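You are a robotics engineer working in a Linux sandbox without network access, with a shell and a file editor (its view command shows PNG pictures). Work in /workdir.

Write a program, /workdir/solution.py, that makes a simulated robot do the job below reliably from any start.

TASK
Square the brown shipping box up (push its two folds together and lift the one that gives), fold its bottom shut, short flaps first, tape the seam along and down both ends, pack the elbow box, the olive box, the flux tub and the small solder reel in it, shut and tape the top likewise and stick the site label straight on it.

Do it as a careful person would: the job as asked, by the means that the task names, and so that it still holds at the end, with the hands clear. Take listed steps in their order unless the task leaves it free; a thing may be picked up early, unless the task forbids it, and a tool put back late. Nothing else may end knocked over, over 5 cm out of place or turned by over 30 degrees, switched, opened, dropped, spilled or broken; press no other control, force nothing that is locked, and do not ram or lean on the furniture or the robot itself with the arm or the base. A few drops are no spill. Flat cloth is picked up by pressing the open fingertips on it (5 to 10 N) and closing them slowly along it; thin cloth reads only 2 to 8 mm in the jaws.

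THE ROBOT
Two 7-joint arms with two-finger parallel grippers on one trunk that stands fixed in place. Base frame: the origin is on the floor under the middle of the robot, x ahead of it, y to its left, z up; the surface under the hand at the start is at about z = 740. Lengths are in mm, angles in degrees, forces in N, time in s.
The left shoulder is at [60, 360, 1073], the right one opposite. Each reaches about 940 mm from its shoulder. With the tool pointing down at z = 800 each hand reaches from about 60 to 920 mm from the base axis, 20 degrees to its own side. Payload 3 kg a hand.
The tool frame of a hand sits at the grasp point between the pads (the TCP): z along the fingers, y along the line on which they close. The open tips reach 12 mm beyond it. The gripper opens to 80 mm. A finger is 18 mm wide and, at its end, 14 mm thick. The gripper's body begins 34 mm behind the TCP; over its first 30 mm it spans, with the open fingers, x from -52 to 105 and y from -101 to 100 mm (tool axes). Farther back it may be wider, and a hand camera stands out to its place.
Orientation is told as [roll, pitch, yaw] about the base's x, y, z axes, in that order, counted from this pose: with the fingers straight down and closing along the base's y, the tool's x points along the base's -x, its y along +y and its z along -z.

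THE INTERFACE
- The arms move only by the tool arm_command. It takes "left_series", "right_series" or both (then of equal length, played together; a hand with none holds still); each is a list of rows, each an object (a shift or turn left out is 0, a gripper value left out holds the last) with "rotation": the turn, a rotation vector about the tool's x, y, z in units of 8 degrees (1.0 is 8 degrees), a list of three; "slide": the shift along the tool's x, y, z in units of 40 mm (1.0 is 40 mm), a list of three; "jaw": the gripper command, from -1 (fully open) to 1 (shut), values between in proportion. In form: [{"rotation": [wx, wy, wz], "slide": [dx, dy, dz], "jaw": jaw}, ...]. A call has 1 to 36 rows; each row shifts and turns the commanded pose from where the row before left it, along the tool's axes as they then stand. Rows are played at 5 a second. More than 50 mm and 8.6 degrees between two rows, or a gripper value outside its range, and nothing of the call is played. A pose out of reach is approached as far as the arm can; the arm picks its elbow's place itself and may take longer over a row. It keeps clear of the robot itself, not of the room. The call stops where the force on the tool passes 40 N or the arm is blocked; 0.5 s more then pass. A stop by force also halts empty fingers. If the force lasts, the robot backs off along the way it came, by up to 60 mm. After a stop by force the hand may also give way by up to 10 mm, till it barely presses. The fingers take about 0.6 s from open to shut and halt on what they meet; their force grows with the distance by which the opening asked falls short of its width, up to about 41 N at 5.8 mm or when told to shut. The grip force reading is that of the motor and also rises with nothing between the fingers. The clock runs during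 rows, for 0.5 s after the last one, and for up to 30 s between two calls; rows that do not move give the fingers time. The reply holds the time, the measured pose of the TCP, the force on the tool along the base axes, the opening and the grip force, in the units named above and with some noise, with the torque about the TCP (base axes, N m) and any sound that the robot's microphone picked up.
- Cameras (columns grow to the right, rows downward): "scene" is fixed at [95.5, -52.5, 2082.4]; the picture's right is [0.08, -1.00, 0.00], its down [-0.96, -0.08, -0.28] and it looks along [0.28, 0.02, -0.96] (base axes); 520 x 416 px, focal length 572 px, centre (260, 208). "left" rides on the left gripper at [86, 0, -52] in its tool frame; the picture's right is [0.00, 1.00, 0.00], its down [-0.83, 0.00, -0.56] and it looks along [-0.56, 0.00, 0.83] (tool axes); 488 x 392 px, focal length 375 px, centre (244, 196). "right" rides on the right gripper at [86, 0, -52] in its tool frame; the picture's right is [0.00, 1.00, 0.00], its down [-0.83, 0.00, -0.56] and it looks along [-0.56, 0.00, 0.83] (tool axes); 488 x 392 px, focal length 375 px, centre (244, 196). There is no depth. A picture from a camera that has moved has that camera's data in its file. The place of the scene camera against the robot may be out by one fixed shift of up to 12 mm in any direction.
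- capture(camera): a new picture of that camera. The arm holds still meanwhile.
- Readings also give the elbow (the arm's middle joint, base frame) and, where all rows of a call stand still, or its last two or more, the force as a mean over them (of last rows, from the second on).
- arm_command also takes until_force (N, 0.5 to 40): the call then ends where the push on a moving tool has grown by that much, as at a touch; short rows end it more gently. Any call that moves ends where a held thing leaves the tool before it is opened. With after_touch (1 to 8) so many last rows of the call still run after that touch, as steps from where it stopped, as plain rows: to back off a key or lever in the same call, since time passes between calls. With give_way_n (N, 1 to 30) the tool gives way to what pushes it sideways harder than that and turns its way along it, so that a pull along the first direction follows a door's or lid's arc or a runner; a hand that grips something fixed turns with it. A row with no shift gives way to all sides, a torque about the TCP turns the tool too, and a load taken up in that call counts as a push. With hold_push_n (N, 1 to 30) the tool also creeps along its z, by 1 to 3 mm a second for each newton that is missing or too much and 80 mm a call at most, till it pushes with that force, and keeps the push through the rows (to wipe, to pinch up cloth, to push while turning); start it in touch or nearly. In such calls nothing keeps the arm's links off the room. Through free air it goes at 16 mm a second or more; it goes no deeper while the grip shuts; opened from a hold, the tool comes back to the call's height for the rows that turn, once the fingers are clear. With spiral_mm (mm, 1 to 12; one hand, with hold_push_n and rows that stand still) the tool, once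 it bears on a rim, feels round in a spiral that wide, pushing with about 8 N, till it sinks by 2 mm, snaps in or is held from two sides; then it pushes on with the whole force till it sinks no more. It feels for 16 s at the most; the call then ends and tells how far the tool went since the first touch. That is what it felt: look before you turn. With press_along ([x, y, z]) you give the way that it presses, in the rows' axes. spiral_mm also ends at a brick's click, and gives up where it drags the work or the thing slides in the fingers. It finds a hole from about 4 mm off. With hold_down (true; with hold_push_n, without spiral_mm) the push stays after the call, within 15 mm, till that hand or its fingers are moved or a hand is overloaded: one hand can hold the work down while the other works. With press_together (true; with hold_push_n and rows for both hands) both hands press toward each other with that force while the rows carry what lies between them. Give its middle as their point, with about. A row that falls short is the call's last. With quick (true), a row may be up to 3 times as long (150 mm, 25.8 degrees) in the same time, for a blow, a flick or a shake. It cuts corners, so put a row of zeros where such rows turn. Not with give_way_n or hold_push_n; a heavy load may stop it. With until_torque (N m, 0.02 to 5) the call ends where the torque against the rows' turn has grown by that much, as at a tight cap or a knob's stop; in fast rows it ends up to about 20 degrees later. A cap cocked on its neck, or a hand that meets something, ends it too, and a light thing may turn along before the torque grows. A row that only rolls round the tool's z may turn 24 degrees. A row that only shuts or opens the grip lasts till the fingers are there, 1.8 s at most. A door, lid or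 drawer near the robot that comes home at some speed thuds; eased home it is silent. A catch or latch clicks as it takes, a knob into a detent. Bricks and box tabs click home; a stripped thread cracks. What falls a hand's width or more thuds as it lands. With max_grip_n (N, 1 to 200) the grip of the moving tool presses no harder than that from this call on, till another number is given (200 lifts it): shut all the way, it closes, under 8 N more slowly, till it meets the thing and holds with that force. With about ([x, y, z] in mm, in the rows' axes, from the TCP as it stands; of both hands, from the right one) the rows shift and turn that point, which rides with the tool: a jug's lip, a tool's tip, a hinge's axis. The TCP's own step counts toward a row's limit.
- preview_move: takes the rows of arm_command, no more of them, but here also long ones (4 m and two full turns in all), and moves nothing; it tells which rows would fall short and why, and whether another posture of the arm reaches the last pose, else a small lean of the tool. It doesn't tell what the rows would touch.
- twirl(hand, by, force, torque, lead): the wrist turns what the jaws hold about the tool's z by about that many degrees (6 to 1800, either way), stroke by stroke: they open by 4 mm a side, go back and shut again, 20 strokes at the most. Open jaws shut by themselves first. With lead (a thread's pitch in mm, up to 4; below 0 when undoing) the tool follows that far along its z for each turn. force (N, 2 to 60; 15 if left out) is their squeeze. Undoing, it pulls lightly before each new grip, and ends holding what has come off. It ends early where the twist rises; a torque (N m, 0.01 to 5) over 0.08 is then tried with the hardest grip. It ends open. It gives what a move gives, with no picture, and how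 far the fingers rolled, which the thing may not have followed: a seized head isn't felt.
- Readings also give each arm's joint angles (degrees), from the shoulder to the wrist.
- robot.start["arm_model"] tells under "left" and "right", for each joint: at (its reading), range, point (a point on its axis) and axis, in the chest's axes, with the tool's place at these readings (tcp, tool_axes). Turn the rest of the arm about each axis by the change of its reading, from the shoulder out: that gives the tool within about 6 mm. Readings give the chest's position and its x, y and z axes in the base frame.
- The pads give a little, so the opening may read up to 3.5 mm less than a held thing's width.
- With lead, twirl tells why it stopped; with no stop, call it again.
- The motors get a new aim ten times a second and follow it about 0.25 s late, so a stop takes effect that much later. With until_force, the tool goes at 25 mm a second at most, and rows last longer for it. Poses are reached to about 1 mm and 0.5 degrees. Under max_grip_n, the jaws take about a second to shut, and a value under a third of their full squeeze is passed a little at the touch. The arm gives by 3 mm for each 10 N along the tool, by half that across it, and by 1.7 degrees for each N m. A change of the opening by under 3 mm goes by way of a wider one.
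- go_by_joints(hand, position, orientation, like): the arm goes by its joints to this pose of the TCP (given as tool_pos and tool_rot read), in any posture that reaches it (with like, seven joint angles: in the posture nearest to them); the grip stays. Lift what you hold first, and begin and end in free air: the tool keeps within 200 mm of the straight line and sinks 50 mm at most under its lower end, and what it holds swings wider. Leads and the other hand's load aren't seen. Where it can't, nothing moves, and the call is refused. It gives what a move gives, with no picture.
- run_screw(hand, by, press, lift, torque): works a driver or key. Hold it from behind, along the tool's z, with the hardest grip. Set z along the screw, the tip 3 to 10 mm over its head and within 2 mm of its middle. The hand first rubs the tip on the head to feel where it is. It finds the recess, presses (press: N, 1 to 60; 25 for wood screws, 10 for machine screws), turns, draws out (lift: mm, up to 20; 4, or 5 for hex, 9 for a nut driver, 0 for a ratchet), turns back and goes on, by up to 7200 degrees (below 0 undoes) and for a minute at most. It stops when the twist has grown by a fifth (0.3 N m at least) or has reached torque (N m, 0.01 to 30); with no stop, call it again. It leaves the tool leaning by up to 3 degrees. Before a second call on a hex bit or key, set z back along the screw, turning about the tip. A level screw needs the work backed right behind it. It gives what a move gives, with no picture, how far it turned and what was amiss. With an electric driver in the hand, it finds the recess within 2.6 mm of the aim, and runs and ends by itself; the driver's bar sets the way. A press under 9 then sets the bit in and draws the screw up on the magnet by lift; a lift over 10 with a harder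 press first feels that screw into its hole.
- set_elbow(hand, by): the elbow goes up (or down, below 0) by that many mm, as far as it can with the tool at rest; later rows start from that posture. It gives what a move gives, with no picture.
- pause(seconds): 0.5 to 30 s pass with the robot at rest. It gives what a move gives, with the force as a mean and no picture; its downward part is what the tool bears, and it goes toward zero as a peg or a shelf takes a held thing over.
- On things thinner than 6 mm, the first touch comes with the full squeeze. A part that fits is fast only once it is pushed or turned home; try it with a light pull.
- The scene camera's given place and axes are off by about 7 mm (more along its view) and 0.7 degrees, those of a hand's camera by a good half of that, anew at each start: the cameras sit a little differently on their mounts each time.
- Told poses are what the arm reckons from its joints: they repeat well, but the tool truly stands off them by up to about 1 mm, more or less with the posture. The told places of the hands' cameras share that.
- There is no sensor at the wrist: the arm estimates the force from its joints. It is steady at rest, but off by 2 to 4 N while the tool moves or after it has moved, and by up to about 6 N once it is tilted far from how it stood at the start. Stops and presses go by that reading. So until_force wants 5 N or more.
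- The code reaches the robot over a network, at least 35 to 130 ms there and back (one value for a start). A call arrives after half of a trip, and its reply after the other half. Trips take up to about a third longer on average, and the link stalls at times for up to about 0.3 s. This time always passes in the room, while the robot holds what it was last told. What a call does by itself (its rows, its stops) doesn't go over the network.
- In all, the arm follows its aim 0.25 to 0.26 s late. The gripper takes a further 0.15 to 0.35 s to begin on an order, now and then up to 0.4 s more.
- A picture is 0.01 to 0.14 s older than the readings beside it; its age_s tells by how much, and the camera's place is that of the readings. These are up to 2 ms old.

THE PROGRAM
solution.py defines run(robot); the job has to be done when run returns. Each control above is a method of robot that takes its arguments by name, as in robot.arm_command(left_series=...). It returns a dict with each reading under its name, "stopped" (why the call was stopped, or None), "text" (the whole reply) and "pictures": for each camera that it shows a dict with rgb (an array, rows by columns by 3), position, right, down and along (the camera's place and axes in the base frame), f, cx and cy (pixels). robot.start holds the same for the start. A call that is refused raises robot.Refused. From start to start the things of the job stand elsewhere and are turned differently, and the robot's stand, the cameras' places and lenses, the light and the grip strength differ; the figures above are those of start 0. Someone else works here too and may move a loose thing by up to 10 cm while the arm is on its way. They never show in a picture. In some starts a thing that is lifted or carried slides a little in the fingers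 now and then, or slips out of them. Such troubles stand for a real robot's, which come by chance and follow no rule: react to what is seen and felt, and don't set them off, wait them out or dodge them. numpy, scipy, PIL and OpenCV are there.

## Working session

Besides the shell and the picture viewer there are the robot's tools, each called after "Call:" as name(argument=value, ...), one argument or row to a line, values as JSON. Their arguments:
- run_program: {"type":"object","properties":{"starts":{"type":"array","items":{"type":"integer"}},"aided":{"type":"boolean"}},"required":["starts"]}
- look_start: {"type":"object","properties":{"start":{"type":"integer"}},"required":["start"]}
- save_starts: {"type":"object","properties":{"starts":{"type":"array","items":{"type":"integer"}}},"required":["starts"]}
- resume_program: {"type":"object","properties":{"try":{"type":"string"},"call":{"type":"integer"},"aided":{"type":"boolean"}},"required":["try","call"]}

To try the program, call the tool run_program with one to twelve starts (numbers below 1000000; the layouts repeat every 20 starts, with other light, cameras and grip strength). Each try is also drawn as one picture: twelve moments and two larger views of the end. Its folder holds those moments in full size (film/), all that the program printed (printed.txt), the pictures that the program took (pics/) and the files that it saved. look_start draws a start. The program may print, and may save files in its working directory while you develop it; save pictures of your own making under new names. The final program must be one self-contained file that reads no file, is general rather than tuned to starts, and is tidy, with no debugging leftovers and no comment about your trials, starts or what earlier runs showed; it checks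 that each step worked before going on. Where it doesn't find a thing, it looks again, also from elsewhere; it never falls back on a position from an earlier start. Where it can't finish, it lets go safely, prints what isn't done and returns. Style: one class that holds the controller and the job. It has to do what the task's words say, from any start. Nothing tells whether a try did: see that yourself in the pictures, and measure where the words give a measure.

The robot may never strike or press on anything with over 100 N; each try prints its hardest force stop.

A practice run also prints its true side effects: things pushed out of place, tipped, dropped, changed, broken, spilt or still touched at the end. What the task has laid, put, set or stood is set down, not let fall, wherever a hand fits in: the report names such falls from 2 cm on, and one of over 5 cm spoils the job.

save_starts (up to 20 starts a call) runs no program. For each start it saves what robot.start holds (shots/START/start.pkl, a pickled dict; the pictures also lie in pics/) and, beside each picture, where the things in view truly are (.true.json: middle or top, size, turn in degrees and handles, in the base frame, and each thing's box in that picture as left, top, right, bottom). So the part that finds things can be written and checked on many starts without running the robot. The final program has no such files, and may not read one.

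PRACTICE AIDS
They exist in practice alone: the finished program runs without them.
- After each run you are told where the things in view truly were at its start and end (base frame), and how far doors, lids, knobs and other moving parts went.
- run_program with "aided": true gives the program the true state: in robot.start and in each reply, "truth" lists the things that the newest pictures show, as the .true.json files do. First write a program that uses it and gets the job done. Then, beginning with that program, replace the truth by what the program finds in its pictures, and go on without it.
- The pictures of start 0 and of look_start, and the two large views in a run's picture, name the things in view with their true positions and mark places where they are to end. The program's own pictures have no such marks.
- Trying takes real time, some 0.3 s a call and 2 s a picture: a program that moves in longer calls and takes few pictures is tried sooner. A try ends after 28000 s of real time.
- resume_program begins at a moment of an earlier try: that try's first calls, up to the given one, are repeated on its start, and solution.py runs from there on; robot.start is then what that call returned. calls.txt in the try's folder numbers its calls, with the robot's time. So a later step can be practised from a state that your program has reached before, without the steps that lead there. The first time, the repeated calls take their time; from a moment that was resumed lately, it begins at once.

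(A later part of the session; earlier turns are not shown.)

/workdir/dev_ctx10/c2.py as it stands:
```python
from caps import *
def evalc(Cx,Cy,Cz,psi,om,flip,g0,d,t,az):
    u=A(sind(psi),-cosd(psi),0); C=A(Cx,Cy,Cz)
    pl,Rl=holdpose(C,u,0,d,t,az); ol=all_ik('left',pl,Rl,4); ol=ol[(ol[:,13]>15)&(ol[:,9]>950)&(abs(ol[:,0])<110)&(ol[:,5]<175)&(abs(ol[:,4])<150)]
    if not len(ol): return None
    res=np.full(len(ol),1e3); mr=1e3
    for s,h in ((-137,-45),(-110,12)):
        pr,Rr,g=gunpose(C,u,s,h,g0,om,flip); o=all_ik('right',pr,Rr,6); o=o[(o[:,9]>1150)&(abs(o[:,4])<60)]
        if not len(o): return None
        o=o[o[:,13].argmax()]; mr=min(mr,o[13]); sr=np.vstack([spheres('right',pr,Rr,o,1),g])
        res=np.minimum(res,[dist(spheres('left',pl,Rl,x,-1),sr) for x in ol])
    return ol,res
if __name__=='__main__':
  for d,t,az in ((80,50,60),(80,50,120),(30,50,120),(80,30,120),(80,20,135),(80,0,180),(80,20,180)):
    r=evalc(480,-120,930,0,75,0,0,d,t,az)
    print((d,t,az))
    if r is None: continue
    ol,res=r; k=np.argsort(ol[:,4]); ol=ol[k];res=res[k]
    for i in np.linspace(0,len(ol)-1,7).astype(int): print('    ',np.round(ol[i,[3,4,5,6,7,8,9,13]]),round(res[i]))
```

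```bash
cd /workdir; sed -n 352,390p dev/p1.py; cat dev/c2.py; cat dev/ed.py; grep -n "green" dev_ctx10/p1.py
```

```text
        self.attempt(**{hand: [shifted(self.pose(hand), shift)] for hand, shift in shifts.items()}, step=step)

    def let_go(self):
        """Puts down what the hands hold, lifts them from wherever a step left them and takes them home."""
        if self.release:
            self.release()
            self.release = None
        self.withdraw(**{hand: UP * np.clip(SAFE_HEIGHT - self.pose(hand)[0][2], 0, 200) for hand in HANDS})
        for hand in HANDS:
            self.go_home(hand)
            self.swing(hand, self.pose(hand), like=PLAIN_POSTURE)

    # ---------------------------------------------------------------- seeing

    def calibrate(self, hand, pictures):
        """Reads a camera's colour cast off the table and its mounting error off the open fingertips."""
        rgb = cv2.GaussianBlur(pictures[-1]['rgb'], (0, 0), 1.2) + 4.0
        red, blue = np.log(rgb[..., 0] / rgb[..., 1]), np.log(rgb[..., 2] / rgb[..., 1])
        tints = np.stack([red, blue], 2)[(red < 0.1) & (blue > -0.45) & (rgb[..., 1] > 60) & (rgb.max(2) < 250)]
        table = np.median(tints[tints.sum(1) <= np.percentile(tints.sum(1), 25)], 0)
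        for _ in range(3):
            table = np.median(tints[np.linalg.norm(tints - table, axis=1) < 0.09], 0)
        self.colour_cast[hand] = table - TABLE_TINT
        bright = np.max([cv2.GaussianBlur(picture['rgb'], (0, 0), 0.8).max(2) for picture in pictures], 0)[270:]
        pads = []
        for corner in (bright[:, :160], bright[:, :-161:-1]):
            dark = (corner < np.median(corner[75:95, 55:75]) + 18).astype(np.uint8)
            parts = cv2.connectedComponents(cv2.morphologyEx(dark, cv2.MORPH_OPEN, np.ones((3, 3))))[1]
            rows, columns = np.nonzero(parts == np.median(parts[75:95, 55:75]))
            if not len(rows) or rows.min() == 0 or columns.max() > 135:
                return
            pads.append((columns.max(), rows.min() + 270))
        (left_reach, left_top), (right_reach, right_top) = pads
        if abs(left_top - right_top) < 7:
            focal, middle_x, middle_y = (pictures[-1][key] for key in ('f', 'cx', 'cy'))
            depth = focal * 80 / (2 * middle_x - left_reach - right_reach - 1)
            self.mount_error[hand] = vec((right_reach - left_reach) / 2 * depth / focal,
                                         32.2 - ((left_top + right_top) / 2 - middle_y) * depth / focal,
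                                         FINGERTIP_DEPTH - depth)
exec(open('dev/off.py').read())
def truth(layout):
    T={}
    for c in ('scene','left','right'):
        for d in glob.glob('shots/*'):
            if int(d[6:])%20==layout:
                for t in json.load(open(f'{d}/pics/000_{c}.true.json'))['things']: T.setdefault(t['name'],t)
    return T
TR={k:truth(k) for k in range(20)}
def sets():
    """(tag, layout, packer, [left pictures before the box is packed])"""
    seen=set()
    for d in sorted(glob.glob('runs/0[6-9]?_start*')+glob.glob('runs/1??_start*'))[::-1]:
        n=int(d.split('start')[1]); fs=sorted(glob.glob(d+'/pics/*_left.png'))
        if n in seen or len(fs)<3 or not fs[1].endswith('002_left.png'): continue
        seen.add(n); s=packer(); s.calibrate('left',[picture(f) for f in fs[:2]]); s.calibrate('left',[picture(f) for f in fs[:3]])
        yield str(n), n%20, s, fs
    for d in sorted(glob.glob('shots/3??')):
        f=d+'/pics/000_left.png'; s=packer(); s.calibrate('left',[picture(f)]); yield d[6:], int(d[6:])%20, s, [f]
def tops(name):
    for tag,lay,s,fs in sets():
        t=TR[lay][name]; c=vec(*t['centre']); c[2]=t['foot_top_z'][1]
        for f in fs:
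            p=picture(f); view=s.develop('left',p); px=s.pixels(view,c); d=np.linalg.norm(view['position']-c); m=375*40/d
            if m<px[0]<488-m and m<px[1]<300: yield tag,f,s,p,view,c,t['yaw'],d
if __name__=='__main__':
    name=sys.argv[1]; tiles=[]; E=[]
    for tag,f,s,p,view,c,yaw,d in tops(name):
        place=s.spot(view,item_top(name),range(0,360,15))
        ok=place is not None and math.dist(place[:2],c[:2])<14
        g=np.stack(np.meshgrid(np.arange(-45,45),np.arange(-45,45)),-1).reshape(-1,2)
        pts=c+np.column_stack([g,np.zeros(len(g))])@turned(UP,yaw).T; px=s.pixels(view,pts).reshape(90,90,2).astype(np.float32)
        im=cv2.remap(p['rgb'][...,::-1].copy(),px[...,0],px[...,1],cv2.INTER_LINEAR)
        mask=cv2.remap(view['colours'][ITEMS[name][3]],px[...,0],px[...,1],cv2.INTER_LINEAR)
        c_=im[30:60,25:65].astype(float)
        if c_.std((0,1)).max()<12 and np.ptp(c_.mean((0,1)))<50: continue
        if ok: E.append(np.append(place[:2]-c[:2],wrap(place[2]-yaw,180)))
        if not ok or len(sys.argv)>2:
            im=np.vstack([im,cv2.cvtColor(((mask+1)*127).astype(np.uint8),cv2.COLOR_GRAY2BGR)])
            cv2.putText(im,f'{tag} {f[-12:-9]} {d:.0f}'+'!'*(place is not None),(0,100),0,0.33,(0,255,255)); tiles.append(im)
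        tiles_n=globals().get('N',0); N=tiles_n+1
    print(name,len(tiles),'of',N,'err',np.mean(E,0),np.std(E,0),np.abs(E).max(0)); tiles=tiles or [np.zeros((180,90,3),np.uint8)]; tiles=tiles[:68]; tiles+=[tiles[0]*0]*(-len(tiles)%17)
    cv2.imwrite(f'v/{name.split()[0]}.png',np.vstack([np.hstack(tiles[i:i+17]) for i in range(0,len(tiles),17)]))
def sub(f, a, b):
    s = open(f).read(); assert s.count(a) == 1, (f, a, s.count(a)); open(f, 'w').write(s.replace(a, b))
def swap(f, first, after, new):
    s = open(f).read(); a = s.index(first); b = s.index(after, a + 1) if after else len(s); open(f, 'w').write(s[:a] + new + s[b:])
p1, p2, p3, p4, p5, p9 = (f'dev/p{i}.py' for i in (1, 2, 3, 4, 5, 9)); h = 'dev/harness.py'
66:    'small solder reel': (52, 52, 30, 'green', -29, 'olive box'),
404:            'green': surely((-0.36 - red) / 0.12, (0.05 - blue) / 0.1),
410:        colours['green'] = cv2.morphologyEx(colours['green'], cv2.MORPH_CLOSE, np.ones((35, 35)))
```

```bash
cd /workdir; cat dev/p2.py dev/p4.py dev/p5.py dev/p9.py
```

```text
    # ---------------------------------------------------------------- squaring and turning the box

    @staticmethod
    def on_folds(place, opened, lift, squeeze, leans, slope=None):
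        """Both hands at the two folds of the tube.

        Its wall creases are opened by an angle, its lower crease is lifted off the table, and its lower
        long wall has a slope (by default the one that keeps the folds level). Once the tube is open, that
        crease stays in one place, since it would jam if it had to slide on the table.
        """
        middle, u, _ = box_frame(place, TABLE + 4 + lift)
        if slope is None:
            slope = math.degrees(math.atan2(SHORT * sind(opened), LONG + SHORT * cosd(opened)))
        left = LONG * (-u * cosd(slope) + UP * sind(slope))
        right = SHORT * (u * cosd(opened - slope) + UP * sind(opened - slope))
        crease = middle + u * np.interp(opened, (30, 85), (-(left + right) @ u / 2, 108))
        inward = squeeze - 3 * sind(min(opened, 90))
        deep = np.interp(opened, (10, 30, 60, 120), (4, 3, 3, -6))
        return (touching(crease + left + u * inward, tool_axes(u * sind(leans[0]) - UP * cosd(leans[0]), -u),
                         (-9, 0, 10)),
                touching(crease + right - u * inward, tool_axes(-u * sind(leans[1]) - UP * cosd(leans[1]), u),
                         (-9, 0, deep)))

    def make_room(self):
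        """Moves the gun and slides the flat box aside, as far as that is needed for the hands to fit beside it."""
        tray = np.append(np.mean(list(self.items.values()), 0)[:2], self.items['olive box'][2])
        obstacles = self.obstacles() + [(outline(block([-108, 108], [-108, 108], [0]), tray), TRAY_RIM)]
        way = box_frame((0, 0, min(self.box[2], 0)), 0)[1]
        for shift in range(0, 61, 10):
            goal = self.box + way * shift
            if self.clearance(self.on_folds(goal, 2, 0, -5, (0, -8), 0)[0], 50, obstacles) > 3:
                break
        self.lying_place = vec(self.work_place[0], np.clip(goal[1], -240, -130), 0)
        self.elbow_room = np.vstack([outline(block([-136, 136], [-212, 0], [0]), goal),
                                     outline(block([-105, 105], [-255], [0]), goal),
                                     outline(block([-110, 110], [-260], [0]), self.lying_place)])
        self.ready_gun()
        if shift:
            above = vec(self.box[0], self.box[1], TABLE + 40), turned(UP, self.box[2] + 90) @ FINGERS_DOWN
            self.travel(right=above, gap=50)
            self.attempt(right=[shifted(above, -UP * 30)], step=3, until_force=6)
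            pressed = shifted(self.pose('right'), -UP * 2)
            self.move(right=[pressed, shifted(pressed, way * (shift + 3))], step=4)
            self.move(right=[shifted(self.aim['right'], UP * 40)], step=10, pressing=True)

    def part_hands(self):
        """Sets down the box that is held between the hands."""
        self.attempt(*([shifted(self.pose(hand), -UP * 40)] for hand in HANDS), step=2, until_force=6)
        self.withdraw(5, left=vec(0, 22, 3), right=vec(0, -22, 3))

    def square_up(self):
        """Squeezes the flat box open between its folds, overbends its creases and lays it down square."""
        self.go_home('left')
        if self.find_box(FLAT_BOX, carton(1, (0, 0), (0, 0)), distance=480):
            return
        self.make_room()
        self.find_box(FLAT_BOX, distance=480)
        flat = self.box

        def held_flat(lift, squeeze):
            return self.on_folds(flat, 2, lift, squeeze, (0, -8), None if lift else 0)

        def opening(angle):
            place = flat + (self.lying_place - flat) * np.clip((angle - 25) / 55, 0, 1)
            leans = (max(np.interp(angle, (20, 80), (0, 22)), 1.05 * angle - 95),
                     np.interp(angle, (20, 60, 100), (-8, 8, 0)))
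            return self.on_folds(place, angle, np.interp(angle, (10, 45, 80, 100), (45, 25, 20, 2)),
                                 np.interp(angle, (60, 100), (4, 1)), leans)

        beside = held_flat(0, -6)
        self.travel(*(shifted(pose, UP * 110) for pose in beside), gap=50)
        if not self.still_there('right', FLAT_BOX, flat):
            raise Trouble('the box has been moved')
        self.move_both([[shifted(pose, UP * 50) for pose in beside]], step=25)
        self.move_both([[shifted(pose, UP * 6) for pose in beside]], step=4, until_force=10)
        if not self.attempt(*([pose] for pose in beside), step=1, until_force=10):
            if self.pose('left')[0][2] > beside[0][0][2] + 2.5:
                raise Trouble('the fingers did not get down beside the box')
        self.release = self.part_hands
        self.move_both([held_flat(0, 1.5)], step=4, pressing=True)
        self.move_both([held_flat(45, 1.5), held_flat(45, 3), held_flat(45, 4)], step=10, pressing=True)
        self.move_both([opening(angle) for angle in np.arange(4, 131, 3)], pressing=True)
        self.pause(8)
        laying = ((130, 44, 41, 0), (115, 40, 40, 0), (100, 34, 40, -5), (90, 26, 38, -10), (87, 16, 36, -10),
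                  (86, 9, 34, -10), (85, 4, 28, -10))
        self.move_both([self.on_folds(self.lying_place, angle, 1, 2, leans, slope)
                        for angle, slope, *leans in laying], step=10, pressing=True)
        apart = vec(0, 15, 6)
        self.move([shifted(self.aim['left'], apart), shifted(self.aim['left'], vec(0, 20, 200))],
                  [shifted(self.aim['right'], vec(0, -30, 6)), shifted(self.aim['right'], vec(0, -40, 60))],
                  step=15, pressing=True)
        self.box, self.release = self.lying_place, None
        self.go_home('left')
        self.expect_box(carton(1, (0, 0), (0, 0)), FLAT_BOX)

    @staticmethod
    def on_end_walls(quarters, place, angle, lift, half):
        """Both hands at the end walls of the box, which is rolled on by an angle from so many quarter turns."""
        bottom, spot, first, leans, _ = TURNS[quarters]
        corners = np.vstack(carton(quarters, bottom, (0, 0))['brown'])
        corners -= UP * corners[:4, 2].mean()
        roll = turned((0, 1, 0), angle)
        middle, u, v = box_frame(place, TABLE + lift - (corners @ roll.T)[:, 2].min())
        across, _, high = roll @ vec(spot[0], 0, spot[1])
        camera_side = UP * cosd(first - angle) - v * sind(first - angle)
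        lean = np.interp(angle, (0, 90), leans)
        return [touching(middle + v * across + UP * high - side * u * half,
                         tool_axes(side * u * cosd(lean) - camera_side * sind(lean), camera_side), (9, 0, 12))
                for side in (1, -1)]

    def quarter_turn(self, quarters, goal):
        """Clamps the box by its end walls and rolls it a quarter turn away from the robot onto a new place.

        The hands rise as they clamp: a tube that leans grows taller as it is squared, and would jam on the table.
        """
        bottom, *_, gap = TURNS[quarters]
        before, after = carton(quarters, bottom, (0, 0)), carton(quarters + 1, bottom, (0, 0))
        if self.find_box(before, after):
            return
        start = self.box

        def clamp(angle, lift, half):
            place = start + (goal - start) * np.clip((angle - 15) / 65, 0, 1)
            return self.on_end_walls(quarters, place, angle, lift, half)

        tight = HALF_U - 9
        for hand, pose in zip(HANDS, clamp(0, 220, 170)):
            self.reach(hand, pose, CLAMPING[hand])
        self.move_both([clamp(0, 100, 150), clamp(0, 0, 150)], step=30, gap=gap)
        self.raise_elbow('left', 1310)
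        self.move_both([clamp(0, 0, HALF_U + 10)], step=10)
        self.release = self.part_hands
        self.move_both([clamp(0, 3, HALF_U), clamp(0, 9, HALF_U - 4), clamp(0, 16, tight)], step=3, pressing=True)
        self.move_both([clamp(angle, 20, tight) for angle in range(0, 91, 5)], step=20, pressing=True)
        self.move_both([clamp(90, -1, tight)], step=5, pressing=True)
        self.pause(2)
        self.move_both([clamp(90, -1, HALF_U + 4)], step=3, pressing=True)
        self.box, self.release = goal, None
        self.move_both([clamp(90, 0, 140), clamp(90, 130, 160)], step=25)
        self.go_home()
        self.expect_box(after, before)

    # ---------------------------------------------------------------- flaps

    def on_short_flaps(self, rim, angle, lift=0):
        """Both open hands with their inner fingers on the short flaps, their cameras clear of the long ones."""
        middle, u, v = box_frame(self.box, rim - 4)
        radius = np.interp(angle, (0, 15, 90, 105), (75, 72, 36, 34))
        inward = radius * sind(angle) - CARD * cosd(angle) - np.interp(angle, (80, 100), (7, -7))
        height = radius * cosd(angle) + CARD * sind(angle) + lift
        return [touching(middle - side * u * (LONG / 2 - inward) + UP * height,
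                         tool_axes(-UP, -v * cosd(12) - side * u * sind(12)), (0, -side * 47, 12)) for side in (1, -1)]

    def on_long_flaps(self, rim, angle, lift=0, inside=False):
        """Both shut hands on the long flaps, the left one on the near flap."""
        middle, u, v = box_frame(self.box, rim)
        radius = np.interp(angle, (0, 90), (72, 60))
        inward = radius * sind(angle) + (12 if inside else -12 - CARD * cosd(angle))
        height = radius * cosd(angle) + (0 if inside else CARD * sind(angle)) + lift
        return [touching(middle - side * (v * (SHORT / 2 - inward) + u * (45 + lift / 2)) + UP * height,
                         tool_axes(side * u * sind(20) - UP * cosd(20), -side * u), (9, 0, 12)) for side in (1, -1)]

    def fold_flaps(self, rim, long_flaps_at):
        """Overbends the short flaps so that they stay down, then folds the long ones over them."""
        for overbend in (156, 162, 166):
            self.travel(*self.on_short_flaps(rim, -15, 50), gap=80)
            self.move_both([self.on_short_flaps(rim, -15)], step=25)
            self.move_both([self.on_short_flaps(rim, angle) for angle in [*range(0, 150, 15), overbend]],
                           step=15, pressing=True)
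            self.pause(10)
            self.move_both([self.on_short_flaps(rim, 125), self.on_short_flaps(rim, 90, 10),
                            self.on_short_flaps(rim, 90, 130)], step=25, pressing=True)
            first = long_flaps_at - 14
            self.travel(*self.on_long_flaps(rim, first, 50), gap=0)
            self.move_both([self.on_long_flaps(rim, angle) for angle in np.arange(first, 1, 7)], step=20)
            if self.attempt(*zip(*(self.on_long_flaps(rim, angle) for angle in (10, 20, 30, 40))),
                            pressing=True, until_force=15):
                break
            self.move_both([self.on_long_flaps(rim, first), self.on_long_flaps(rim, first, 60)], step=20)
        else:
            raise Trouble('the long flaps catch on the short ones')
        self.move_both([self.on_long_flaps(rim, angle) for angle in (50, 60, 75, 88, 93)], step=15, pressing=True)
        self.pause(10)
        self.move_both([self.on_long_flaps(rim, 60), self.on_long_flaps(rim, 30), self.on_long_flaps(rim, 20, 60)],
                       step=20, pressing=True)
        self.go_home()

    def fold_bottom(self):
        shapes = [carton(2, flaps, (0, 0)) for flaps in ((0, 0), (88, 0), (88, 52))]
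        if self.find_box(*shapes) < 2:
            self.fold_flaps(RIM_INVERTED, 0)
            self.expect_box(*shapes[::-1])

    # ---------------------------------------------------------------- packing

    def spread_flaps(self):
        """Bends the long flaps outwards, to make way for the hand."""
        self.find_box(carton(0, (90, 90), (0, 0)), carton(0, (90, 90), (0, SPREAD)))
        self.travel(*self.on_long_flaps(RIM_UPRIGHT, 10, 50, True), gap=0)
        self.move_both([self.on_long_flaps(RIM_UPRIGHT, angle, 0, True) for angle in (10, 0, -15, -30, -45)], step=15)
        self.pause(5)
        self.move_both([self.on_long_flaps(RIM_UPRIGHT, 0, 0, True), self.on_long_flaps(RIM_UPRIGHT, 0, 60, True)],
                       step=20)

    def grasp(self, name, offset):
        """The pose and opening for taking an item that leave the hand most room, and the width gripped."""
        length, width, height = ITEMS[name][:3]
        place = self.items[name]
        obstacles = self.obstacles(but=name)
        obstacles.append((outline(block([-120, 120], [-HALF_U, HALF_U], [0]), self.box), RIM_UPRIGHT + FLAP))
        options = []
        for turn in range(0, 360, 15 if length == width else 90 if length < 60 else 180):
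            yaw = wrap(place[2] + turn + 90) - 90
            across = width if turn % 180 == 0 else length
            for depth in (21, 16, 12):
                top = vec(place[0], place[1], TRAY_FLOOR + height)
                pose = touching(top, turned(UP, yaw) @ FINGERS_DOWN, (offset, 0, 12 - depth))
                room = self.clearance(pose, across + 20, obstacles)
                merit = min(room, 10) + depth / 3 - abs(yaw + 70) / 100 - 20 * (not -235 < yaw < 50)
                options.append((merit, len(options), pose, across))
        return max(options)[2:]

    @staticmethod
    def over_item(pose, lift):
        """The left hand above its grasp; close to the shoulder it leans outwards, which the elbow needs."""
        outwards = np.append(pose[0][:2] - SHOULDER['left'], 0)
        distance = np.linalg.norm(outwards)
        lean = np.clip((370 - distance) / 5, 0, 16) * min(lift / 50, 1)
        return pose[0] + UP * lift, turned(np.cross(UP, outwards / distance), lean) @ pose[1]

    def pick(self, name, offset):
        """Takes an item with its middle so far from the fingers' line, and returns the pose and the width gripped."""
        for _ in range(3):
            self.find_item(name)
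            pose, width = self.grasp(name, offset)
            self.travel(left=self.over_item(pose, 110), height=1000, gap=80)
            if self.still_there('left', item_top(name), self.items[name]):
                break
        self.move([self.over_item(pose, 35)], step=25, gap=width + 20)
        if not self.attempt([pose], step=5, until_force=8):
            raise Trouble(f'the fingers came down on the {name}')
        self.grip('left', 0, 30)
        if abs(self.opening('left') - width) > 6:
            self.grip('left', width + 20)
            raise Trouble(f'the {name} was missed')
        self.release = lambda: self.put_item_back(pose, width)
        self.move([self.over_item(pose, 50)], step=20)
        return pose, width

    def put_item_back(self, pose, width):
        if self.opening('left') > width - 10:
            self.travel(left=self.over_item(pose, 50), height=pose[0][2] + 205)
            self.attempt([shifted(pose, -UP * 3)], step=4, until_force=6)
            self.grip('left', width + 20)
            self.move([self.over_item(pose, 50)], step=20)

    def pack(self, name):
        if name not in self.items:
            return
        across, base = ITEMS[name][4:]
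        self.go_home()
        self.find_box(carton(0, (90, 90), (0, SPREAD)))
        self.go_home('right')
        hand_across = across if base else np.clip(across, -26, 26)
        pose, width = self.pick(name, -abs(across - hand_across))
        level = TABLE + CARD + (ITEMS[base][2] if base else 0)
        middle, _, v = box_frame(self.box, pose[0][2] + level - TRAY_FLOOR)
        goal = middle + v * hand_across, tool_axes(-UP, -v * np.sign(across))
        self.travel(left=shifted(goal, UP * (RIM_UPRIGHT + FLAP + 15 - level)), height=pose[0][2] + 205)
        self.raise_elbow('left', 1280)
        self.move([shifted(goal, UP * 25)], step=20)
        if self.attempt([shifted(goal, -UP * 10)], step=2, until_force=6):
            raise Trouble(f'the {name} found nothing to stand on')
        if self.pose('left')[0][2] > goal[0][2] + 18:
            raise Trouble(f'the {name} did not get down into the box')
        self.grip('left', width + 18)
        self.release = None
        del self.items[name]
        self.move([shifted(goal, UP * 60), shifted(goal, UP * (RIM_UPRIGHT + FLAP - level))], step=30)

    def fold_top(self):
        shapes = [carton(0, (90, 90), flaps) for flaps in ((0, SPREAD), (88, 0), (88, 52))]
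        self.go_home()
        if self.find_box(*shapes) < 2:
            self.fold_flaps(RIM_UPRIGHT, SPREAD)
            self.expect_box(*shapes[::-1])

    # ---------------------------------------------------------------- labelling

    def on_label(self, back, up):
        """The right hand, one finger above the other, at the end of the label that juts out of the feeder."""
        middle, u, v = box_frame(self.label, LABEL_LEVEL + up)
        return touching(middle + v * (17 - LABEL_LENGTH / 2 - back),
                        tool_axes(v * cosd(35) - UP * sind(35), -u), (0, 0, 12))

    def laying_label(self, slope, tilt, free_length, back=0, up=0):
        """The right hand with the label, which slopes down to where its far end belongs on the near flap."""
        middle, u, v = box_frame(self.box, TOP_UPRIGHT + 2 + up)
        far_end = middle + v * LABEL_ACROSS + u * (LABEL_LENGTH / 2 + 5 - back)
        return touching(far_end + free_length * (UP * sind(slope) - u * cosd(slope)),
                        tool_axes(u * cosd(tilt) - UP * sind(tilt), v), (0, 0, 12))

    def stick_label(self):
        """Peels the label off the feeder and lays it on the near flap, far end first."""
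        self.go_home()
        self.find_box(carton(0, (90, 90), (90, 90)))
        self.go_home('right')
        self.find_label()
        self.travel(left=(vec(*HOME['left']) + (-50, 180, 0), FINGERS_DOWN))
        self.travel(right=(vec(520, -100, 1100), FINGERS_DOWN), gap=30)
        self.swing('right', (vec(520, -50, 1080), self.on_label(0, 0)[1]), like=REACHING_AHEAD)
        self.move(right=[self.on_label(40, 150), self.on_label(40, 30)], step=30)
        self.move(right=[self.on_label(25, 2), self.on_label(0, 2), self.on_label(-2, 11)], step=8)
        self.grip('right', 0)
        self.move(right=[self.on_label(0, 30), self.on_label(5, 60), self.on_label(20, 110)], step=5)
        self.travel(right=self.laying_label(44, 35, 97, up=25), height=980)
        arc = ((44, 35, 97), (36, 40, 96), (28, 45, 95), (20, 50, 95), (13, 54, 94), (8, 56, 93))
        self.move(right=[self.laying_label(*stage) for stage in arc], step=3, turn=2)
        self.move(right=[self.laying_label(*arc[-1], -4, 4)], step=4, gap=12)
        self.pause(0.5)
        self.move(right=[self.laying_label(*arc[-1], *away) for away in ((10, 8), (25, 15), (45, 40))], step=4)
        self.press_label(self.check_label())

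    def check_label(self):
        middle, _, v = box_frame(self.box, TOP_UPRIGHT)
        expected = middle + v * LABEL_ACROSS
        self.travel(right=self.viewpoint('right', expected, 330), gap=42)
        place, match = self.fit(self.look('right'), label_sheet(TOP_UPRIGHT), (*expected[:2], self.box[2] + 90))
        if match < 0.5:
            raise Trouble('the label is not on the box')
        return place - (0, 0, 90)

    def press_label(self, place):
        """Presses the label down with both fingertips, spot by spot."""
        middle, u, v = box_frame(place, TOP_UPRIGHT + 12)
        axes = tool_axes(-UP, -v)
        self.travel(right=(middle + UP * 12, axes), gap=42)
        self.attempt(right=[(middle - UP * 8, axes)], step=2, until_force=6)
        middle[2] = self.pose('right')[0][2]
        for across in (0, -24, 24):
            spots = [middle + v * across + u * along for along in (21, 7, -7, -21)]
            self.move(right=[(middle + UP * 6, axes)] + [(spot + UP * height, axes) for spot in spots
                                                         for height in (6, 3, 1, -1, -3, -5, -5, -5, 6, 6)], step=25)
        self.move(right=[shifted(self.aim['right'], UP * 60)])
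        self.check_label()

    # ---------------------------------------------------------------- the job

    def steps(self):
        return [('find the things', self.survey),
                ('square the box up', self.square_up),
                ('turn its bottom up', lambda: self.quarter_turn(1, self.work_place)),
                ('fold its bottom shut', self.fold_bottom),
                ('tape its bottom', self.tape_bottom),
                ('turn it on its side', lambda: self.quarter_turn(2, self.lying_place)),
                ('turn it upright', lambda: self.quarter_turn(3, self.work_place)),
                ('spread its flaps', self.spread_flaps),
                *((f'pack the {name}', lambda name=name: self.pack(name)) for name in ITEMS),
                ('fold its top shut', self.fold_top),
                ('tape its top', self.tape_top),
                ('stick the label on', self.stick_label),
                ('return the tape gun', self.return_gun)]

    def succeeds(self, action):
        try:
            action()
        except (Trouble, self.robot.Refused) as trouble:
            print(f'Trouble: {trouble}')
            return False
        return True

    def persist(self, step):
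        """Does a step, and after trouble lets go and begins it again, which starts with a new look."""
        for _ in range(ATTEMPTS):
            if self.succeeds(step):
                return True
            if not (self.succeeds(self.let_go) or self.succeeds(self.let_go)):
                break
        return False

    def work(self):
        steps = self.steps()
        for number, (_, step) in enumerate(steps):
            if not self.persist(step):
                print('Not done:', ', '.join(name for name, _ in steps[number:]))
                return
        print('The box is packed, taped and labelled.')


def run(robot):
    Packer(robot).work()
```

```bash
cd /workdir; cat dev/p3.py
```

```text
    # ---------------------------------------------------------------- taping

    def on_gun_handle(self, tipped, lift=0, reach=GUN_REACH):
        """The right hand on the handle of the gun, which is tipped up on its roller by an angle.

        The hand starts upright and leans to meet the gun, with which it is in line from GUN_IN_LINE on.
        """
        axes = turned(UP, self.gun[2])
        nose = vec(GUN_ROLLER[0] + ROLLER_RADIUS, GUN_GRIP[1], 0)
        grip = nose + turned((0, 1, 0), tipped) @ vec(-reach - ROLLER_RADIUS, 0, GUN_LEVEL - TABLE)
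        lean = np.interp(tipped, (0, GUN_IN_LINE, 90), (0, 90 - GUN_IN_LINE, 0))
        return (vec(self.gun[0], self.gun[1], TABLE + lift) + axes @ grip,
                axes @ turned((0, 1, 0), -lean) @ turned(UP, 180) @ FINGERS_DOWN)

    def holds_gun(self):
        return 17 < self.opening('right') < 38

    def grip_gun(self, squeeze):
        self.grip('right', 0, squeeze)
        if not 17 < self.opening('right') < 27:
            self.grip('right', 60)
            raise Trouble('the tape gun was missed')

    def carry_gun(self, goal):
        """Moves the lying gun to another place, just clear of the table."""
        def above(place, lift, ahead=0):
            axes = turned(UP, place[2])
            spot = axes @ vec(ahead - 65, GUN_GRIP[1], GUN_LEVEL + lift)
            return vec(place[0], place[1], 0) + spot, axes @ FINGERS_DOWN

        self.travel(right=above(self.gun, 70, 50), height=1000, gap=60)
        self.move(right=[above(self.gun, 40), above(self.gun, 0)], step=10)
        self.grip_gun(200)
        self.move(right=[above(self.gun, 4), above(goal, 4), above(goal, 0)], step=10)
        self.gun = goal
        self.grip('right', 60)
        self.move(right=[above(goal, 40), above(goal, 70, 50)], step=25)
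        self.find_gun()

    def gun_lies_well(self, place, margin=0):
        """Whether a place for the gun suits the arm that picks it up and leaves room for the work on the box."""
        grip = outline(np.array([GUN_GRIP]), place)[0]
        return (math.dist(grip, SHOULDER['right']) > NEAREST_GRIP + margin and -35 < place[2] < 12
                and all(depth_in(self.elbow_room, point) < -margin for point in outline(GUN_OUTLINE, place)))

    def ready_gun(self):
        """Finds the gun and, unless it lies well, carries it to the nearest free place that does."""
        self.find_gun()
        if self.gun_home is None:
            self.gun_home = self.gun
        if self.gun_lies_well(self.gun):
            return
        covered = outline(GUN_OUTLINE, self.gun)

        def cost(place):
            points = [(x, y, TABLE) for x, y in outline(GUN_OUTLINE, place) if depth_in(covered, (x, y)) < -30]
            table = self.sample(self.view['colours']['table'], np.reshape(points, (-1, 3)))
            return math.hypot(*(place - self.gun_home)[:2] * (2, 1)) + 40 * np.sum(table < 0)

        places = [vec(self.gun_home[0] + dx, self.gun_home[1] + dy, np.clip(self.gun_home[2], -25, 5))
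                  for dx in (-20, 0, 20, 40) for dy in range(0, -200, -10)]
        places = [place for place in places if self.gun_lies_well(place, 10)]
        if not places:
            raise Trouble('there is no room for the tape gun')
        self.carry_gun(min(places, key=cost))

    def take_gun(self):
        """Tips the gun up in a loose grip till it is in line with the fingers, grips it hard and measures it."""
        self.ready_gun()
        self.reach('right', self.on_gun_handle(0, 260, GUN_REACH - 70), ELBOW_WIDE)
        self.move(right=[self.on_gun_handle(0, 70, GUN_REACH - 70)], gap=60)
        if not self.still_there('right', LYING_GUN, self.gun):
            raise Trouble('the tape gun has been moved')
        self.move(right=[self.on_gun_handle(0)], step=20)
        self.grip_gun(15)
        self.move(right=[self.on_gun_handle(angle) for angle in np.linspace(0, GUN_IN_LINE, 15)], pressing=True)
        self.grip('right', 0)
        self.roller_in_tool, self.release = vec(0, 0, GUN_REACH), self.put_gun_back
        upright = shifted(self.on_gun_handle(90), -110 * box_frame(self.gun, 0)[2])
        self.move(right=[self.on_gun_handle(GUN_IN_LINE, 15), shifted(upright, UP * 12)], step=25)
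        if self.attempt(right=[shifted(upright, -UP * 20)], step=2, until_force=6):
            raise Trouble('the tape gun did not touch the table')
        reach = self.pose('right')[0][2] - TABLE - ROLLER_RADIUS
        self.move(right=[shifted(upright, UP * 60)], step=20)
        self.sight_gun(reach)

    def sight_gun(self, reach=None):
        """Measures by the red core of its roll how the gun sits in the fingers.

        The first time, its reach from the fingers to the roller's axis has to be given.
        """
        view = self.look('right')
        position, axes = self.pose('right')
        self.handle_width = self.opening('right')
        mask = cv2.morphologyEx((view['colours']['red'] > 0).astype(np.uint8), cv2.MORPH_CLOSE, np.ones((3, 3)))
        for border in cv2.findContours(mask, cv2.RETR_EXTERNAL, cv2.CHAIN_APPROX_NONE)[0]:
            left, top, width, height = cv2.boundingRect(border)
            if 95 < width < 190 and 20 < height < 110 and 60 < left < 190 and top > 0:
                break
        else:
            raise Trouble('the tape gun sits askew in the fingers')
        middle, size, _ = cv2.fitEllipse(border)
        eye = (view['position'] - position) @ axes
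        ray = view['axes'] @ np.append(middle - view['middle'], view['focal']) @ axes / max(size)
        core_to_roller = vec(*GUN_ROLLER) - GUN_CORE
        if reach is not None:
            self.core_size = (reach - core_to_roller[0] - eye[2]) / ray[2]
        core = eye + ray * self.core_size
        core[1] = GUN_GRIP[1] - GUN_CORE[1]
        self.gun_in_tool = turned((0, 1, 0), math.degrees(math.atan2(core[0] - GUN_CORE[2], core[2]))) @ GUN_HANGING
        self.roller_in_tool = core + self.gun_in_tool @ core_to_roller

    def put_gun_back(self):
        """Stands the gun on its roller where it came from and lays it down in a loose grip."""
        if not self.holds_gun():
            return
        reach = self.roller_in_tool[2]
        self.travel(right=self.on_gun_handle(GUN_IN_LINE, 25, reach), height=1100)
        self.attempt(right=[self.on_gun_handle(GUN_IN_LINE, -3, reach)], step=4, until_force=6)
        self.grip('right', 0, 15)
        self.move(right=[self.on_gun_handle(angle, 0, reach) for angle in np.linspace(GUN_IN_LINE - 3, 0, 18)])
        self.grip('right', 60)
        self.release = None
        self.move(right=[self.on_gun_handle(0, 70, reach - 70)], step=25)

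    def on_roller(self, top, along, height, lean=0, across=0):
        """The right hand that puts the axis of the gun's roller at a place by the box's top."""
        middle, u, v = box_frame(self.box, top)
        nose, back = u * sind(lean) - UP * cosd(lean), -u * cosd(lean) - UP * sind(lean)
        axes = np.column_stack([nose, back, np.cross(nose, back)]) @ self.gun_in_tool.T
        return touching(middle + u * along + UP * height + v * across, axes, self.roller_in_tool)

    def on_seam(self, top, height, back=0):
        """The open left hand with a finger on each long flap, leaning away from where the tape starts."""
        middle, u, v = box_frame(self.box, top + height)
        along = (u * cosd(125) + v * sind(125)) * sind(47) - UP * cosd(47)
        return touching(middle + u * (40 - back / 3) - v * back, tool_axes(along, UP), (-9, 0, 12))

    def on_left_end(self, top, height):
        """The open left hand on the top at its left end, a finger on each side of the tape."""
        middle, u, _ = box_frame(self.box, top + height)
        return touching(middle - u * 85, tool_axes(u * sind(30) - UP * cosd(30), -u), (9, 0, 12))

    def roll(self, top, *places, **options):
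        self.move(right=[self.on_roller(top, *place) for place in places], **options)

    def roller_lift(self):
        """How far the arm has given way upwards at the roller."""
        (position, axes), (aim, aimed_axes) = self.pose('right'), self.aim['right']
        return (position - aim + (axes - aimed_axes) @ self.roller_in_tool)[2]

    def prised(self):
        """The angle by which the gun has tilted in the fingers, as told by how far it has prised them open."""
        return max(self.opening('right') - self.handle_width, 0) / GAP_PER_DEGREE

    def roller_place(self, top, side):
        """Where the roller truly is, along the seam and in height, while it bears on the wall at one side."""
        middle, u, v = box_frame(self.box, top)
        position, axes = self.pose('right')
        tilt = abs(side) * PADS_GIVE + self.prised()
        roller = position + turned(v, -side * tilt) @ axes @ self.roller_in_tool - middle
        return roller @ u, roller[2]

    def bear_on_wall(self, top, side, height, push):
        """Goes to a height on an end wall while pushing so much deeper.

        The fingers cannot hold much against the gun's long lever. On the left wall the hand leans to make up
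        for what they yield; on the right wall the gun lies level, and a weak grip jabs it so that its mass helps.
        """
        middle, u, v = box_frame(self.box, top)
        along, now = self.roller_place(top, side)
        if side * along < ROLLER_ON_WALL - 25 or (now > 4 and side * along < ROLLER_ON_WALL - 6):
            raise Trouble('the roller does not bear on the wall')
        position, axes = self.aim['right']
        nose, roller = axes @ self.gun_in_tool[:, 0], middle + u * along + UP * now
        lean = END_LEAN if side > 0 else max(3, self.prised() - 6)
        turn = turned(v, math.degrees(math.atan2(nose @ u, -nose[2])) - lean)
        goal = roller + turn @ (position - roller) + UP * (height - now) - side * push * u, turn @ axes
        if side > 0 and (self.readings['right_finger_force'] < WEAK_GRIP or self.prised() > 2):
            self.move(right=[shifted(goal, u * out) for out in (18, 18, 18, -6, 0)], pressing=True)
        else:
            self.move(right=[goal], step=4, pressing=True)

    def stick_on_wall(self, top, side, height, push, rips):
        """Pushes the roller deeper step by step, till the tape has been heard more than so many times."""
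        unloaded = self.force('right')
        self.bear_on_wall(top, side, height, push)
        while self.rips <= rips and self.prised() < MOST_PRISED and abs(self.force('right') - unloaded)[1] < 9:
            self.bear_on_wall(top, side, height, push)

    def sight_seam(self, top):
        """Corrects the place of the box by its seam, which shows as a dark line in one picture with the gun."""
        self.sight_gun()
        middle, u, v = box_frame(self.box, top - 1)
        pivot = middle - u * 66

        def darkness(line):
            across, turn = line
            points = pivot + v * across + np.outer(np.arange(-45, 46, 3), turned(UP, turn) @ u)
            on, *beside = (self.sample(self.view['brightness'], points + v * aside) for aside in (0, -3, 3))
            return np.clip(np.min(beside, 0) - on, -0.3, 0.3).mean()

        lines = [(across, turn) for across in np.arange(-24, 24, 0.5) for turn in np.arange(-6, 6, 0.5)]
        across, turn = max(lines, key=darkness)
        if darkness((across, turn)) > 0.03:
            self.box = np.append((pivot + v * across + turned(UP, turn) @ u * 66)[:2], self.box[2] + turn)

    def start_tape(self, top):
        """Presses the tape on the left wall and rolls it up onto the top, while the left hand holds the flaps shut."""
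        wall, rips = -ROLLER_ON_WALL, self.rips
        self.roll(top, (wall - 15, 0, 3), (wall - 10, -TAIL, 3), step=25)
        self.roll(top, (wall + 8, -TAIL, 3), step=4, pressing=True)
        self.stick_on_wall(top, -1, -TAIL, 6, rips)
        if self.rips == rips:
            raise Trouble('the tape does not stick')
        self.bear_on_wall(top, -1, -28, 5)
        self.stick_on_wall(top, -1, -6, 4, self.rips)
        wall = max(wall, self.roller_place(top, -1)[0])
        self.roll(top, (wall + 4, -5), (wall + 4, 30), step=8, pressing=True)
        landing = wall + 30 + GUN_REACH * sind(self.prised())
        self.roll(top, (landing, 30), (landing, 24), step=8, pressing=True)
        for height in range(21, 0, -3):
            self.roll(top, (landing, height), step=3, pressing=True)
            if self.roller_lift() > 3:
                break
        else:
            raise Trouble('the tape gun did not get onto the top')
        self.roller_in_tool[2] += self.roller_place(top, 0)[1] - ROLLER_RADIUS - 0.5

    def tape_seam(self, top):
        """Rolls along the seam with the handle about above the roller, so that the push does not tilt the gun."""
        rips = self.rips
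        self.roll(top, (-60, 8, -5), (0, 7.5, -10), (60, 7, -15), step=10, pressing=True)
        if self.rips == rips:
            raise Trouble('no tape was laid along the seam')
        behind = 60 - self.roller_place(top, -1)[0]
        self.roll(top, (102 + behind, 6, -18), step=10, pressing=True)

    def end_tape(self, top):
        """Rolls the tape over the right edge and down the wall, and cuts it by raising the gun's handle."""
        wall = ROLLER_ON_WALL
        self.roll(top, (HALF_U + 6, 7, -18), (wall + 6, 11, -18), step=4, pressing=True)
        self.roll(top, (wall + 10, 10, -40), (wall + 10, 2, END_LEAN), step=10, turn=4)
        self.bear_on_wall(top, 1, -12, 2)
        self.stick_on_wall(top, 1, -28, 3, self.rips)
        self.stick_on_wall(top, 1, -TAIL - 2, 2, self.rips)
        wall = self.roller_place(top, 1)[0]
        self.roll(top, (wall - 8, -TAIL, -41), step=6, turn=3, pressing=True)
        self.roll(top, (wall + 65, -TAIL, -37), step=10, pressing=True)

    def run_tape(self, top):
        """Rolls the tape up the left wall, along the seam and down the right wall, and cuts it there."""
        ready = self.on_roller(top, 350, 110, 0, 25)
        self.move(right=[(np.append((self.pose('right')[0][:2] + ready[0][:2]) / 2, 1230), self.aim['right'][1]), ready])
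        self.travel(left=self.on_seam(top, 70, 110), height=top + 130, gap=80)
        self.swing('left', self.on_seam(top, 70, 110), like=ELBOW_BACK)
        self.move([self.on_seam(top, 45, 110)])
        self.release = lambda: self.break_off_taping(top)
        self.roll(top, (220, 85, -20, 25), (-ROLLER_ON_WALL - 25, 85, -20, 25), (-ROLLER_ON_WALL - 25, 40))
        self.move([self.on_seam(top, 70, 60), self.on_seam(top, 70)], step=30)
        self.move([self.on_seam(top, 20), self.on_seam(top, -8)], step=10)
        self.sight_seam(top)
        self.start_tape(top)
        self.move([self.on_seam(top, 25), self.on_seam(top, 25, 110)], step=20)
        self.tape_seam(top)
        self.move([self.on_seam(top, 60, 150), shifted(self.on_left_end(top, 60), vec(-100, 60, 0)),
                   self.on_left_end(top, 30), self.on_left_end(top, 10)])
        self.move([self.on_left_end(top, -5.5)], step=2)
        self.end_tape(top)
        self.roll(top, (ROLLER_ON_WALL + 120, 20, -20))
        self.release = self.put_gun_back
        self.move([self.on_left_end(top, 40)], step=20)
        self.go_home('left')

    def break_off_taping(self, top):
        """Takes the gun off the box while that is still held, then the left hand, and puts the gun back."""
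        side = np.sign(self.roller_place(top, 0)[0])
        _, u, v = box_frame(self.box, top)
        if self.roller_place(top, 0)[1] < 5:
            self.withdraw(8, right=u * side * 30)
        self.withdraw(right=UP * max(40 - self.roller_place(top, 0)[1], 0))
        if self.pose('left')[0][2] < top + 50:
            self.withdraw(left=UP * (top + 80 - self.pose('left')[0][2]))
            self.withdraw(left=-v * 110 - u * 40)
        along = self.roller_place(top, 0)[0]
        self.attempt(right=[self.on_roller(top, min(along, 220), 85, -20, 25), self.on_roller(top, 220, 85, -20, 25),
                            self.on_roller(top, 300, 85, -10)])
        self.release = self.put_gun_back
        self.put_gun_back()

    def tape_holds(self, top):
        """Looks from both ends whether the tape runs along the whole seam and down both walls."""
        middle, u, v = box_frame(self.box, top)
        seam = [middle + u * along for along in range(-105, 106, 15)]
        along_seam, down_walls = [], []
        self.go_home('right')
        for hand, side in zip(HANDS, (-1, 1)):
            axes = tool_axes(-UP * cosd(12) - side * u * sind(12), side * u)
            self.travel(**{hand: touching(middle + side * u * 300 + UP * 200, axes, CAMERA_IN_TOOL)}, gap=80)
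            view = self.look(hand)
            points = np.array(seam + [middle + side * u * HALF_U - UP * depth for depth in (12, 22, 32)])
            on, *beside = (self.sample(view['warmth'], points + v * across) for across in (0, -55, 55))
            taped = on - np.mean(beside, 0) > 0.25
            along_seam.append(taped[:len(seam)])
            down_walls.append(taped[len(seam):])
        self.go_home()
        return np.any(along_seam, 0).all() and np.all(down_walls)

    def tape(self, top, folded, shut):
        if self.find_box(folded, shut) and self.tape_holds(top):
            return
        self.take_gun()
        self.run_tape(top)
        self.put_gun_back()
        self.expect_box(shut, folded)
        if not self.tape_holds(top):
            raise Trouble('the tape does not run the whole way')

    def tape_bottom(self):
        self.tape(TOP_INVERTED, carton(2, (88, 52), (0, 0)), carton(2, (90, 90), (0, 0)))

    def tape_top(self):
        self.tape(TOP_UPRIGHT, carton(0, (90, 90), (88, 52)), carton(0, (90, 90), (90, 90)))

    def return_gun(self):
        """Brings the gun back to its own place, if it had to be moved to be picked up."""
        self.find_gun()
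        if math.dist(self.gun[:2], self.gun_home[:2]) > 28 or abs(wrap(self.gun[2] - self.gun_home[2])) > 15:
            self.carry_gun(self.gun_home)
        self.go_home()
```

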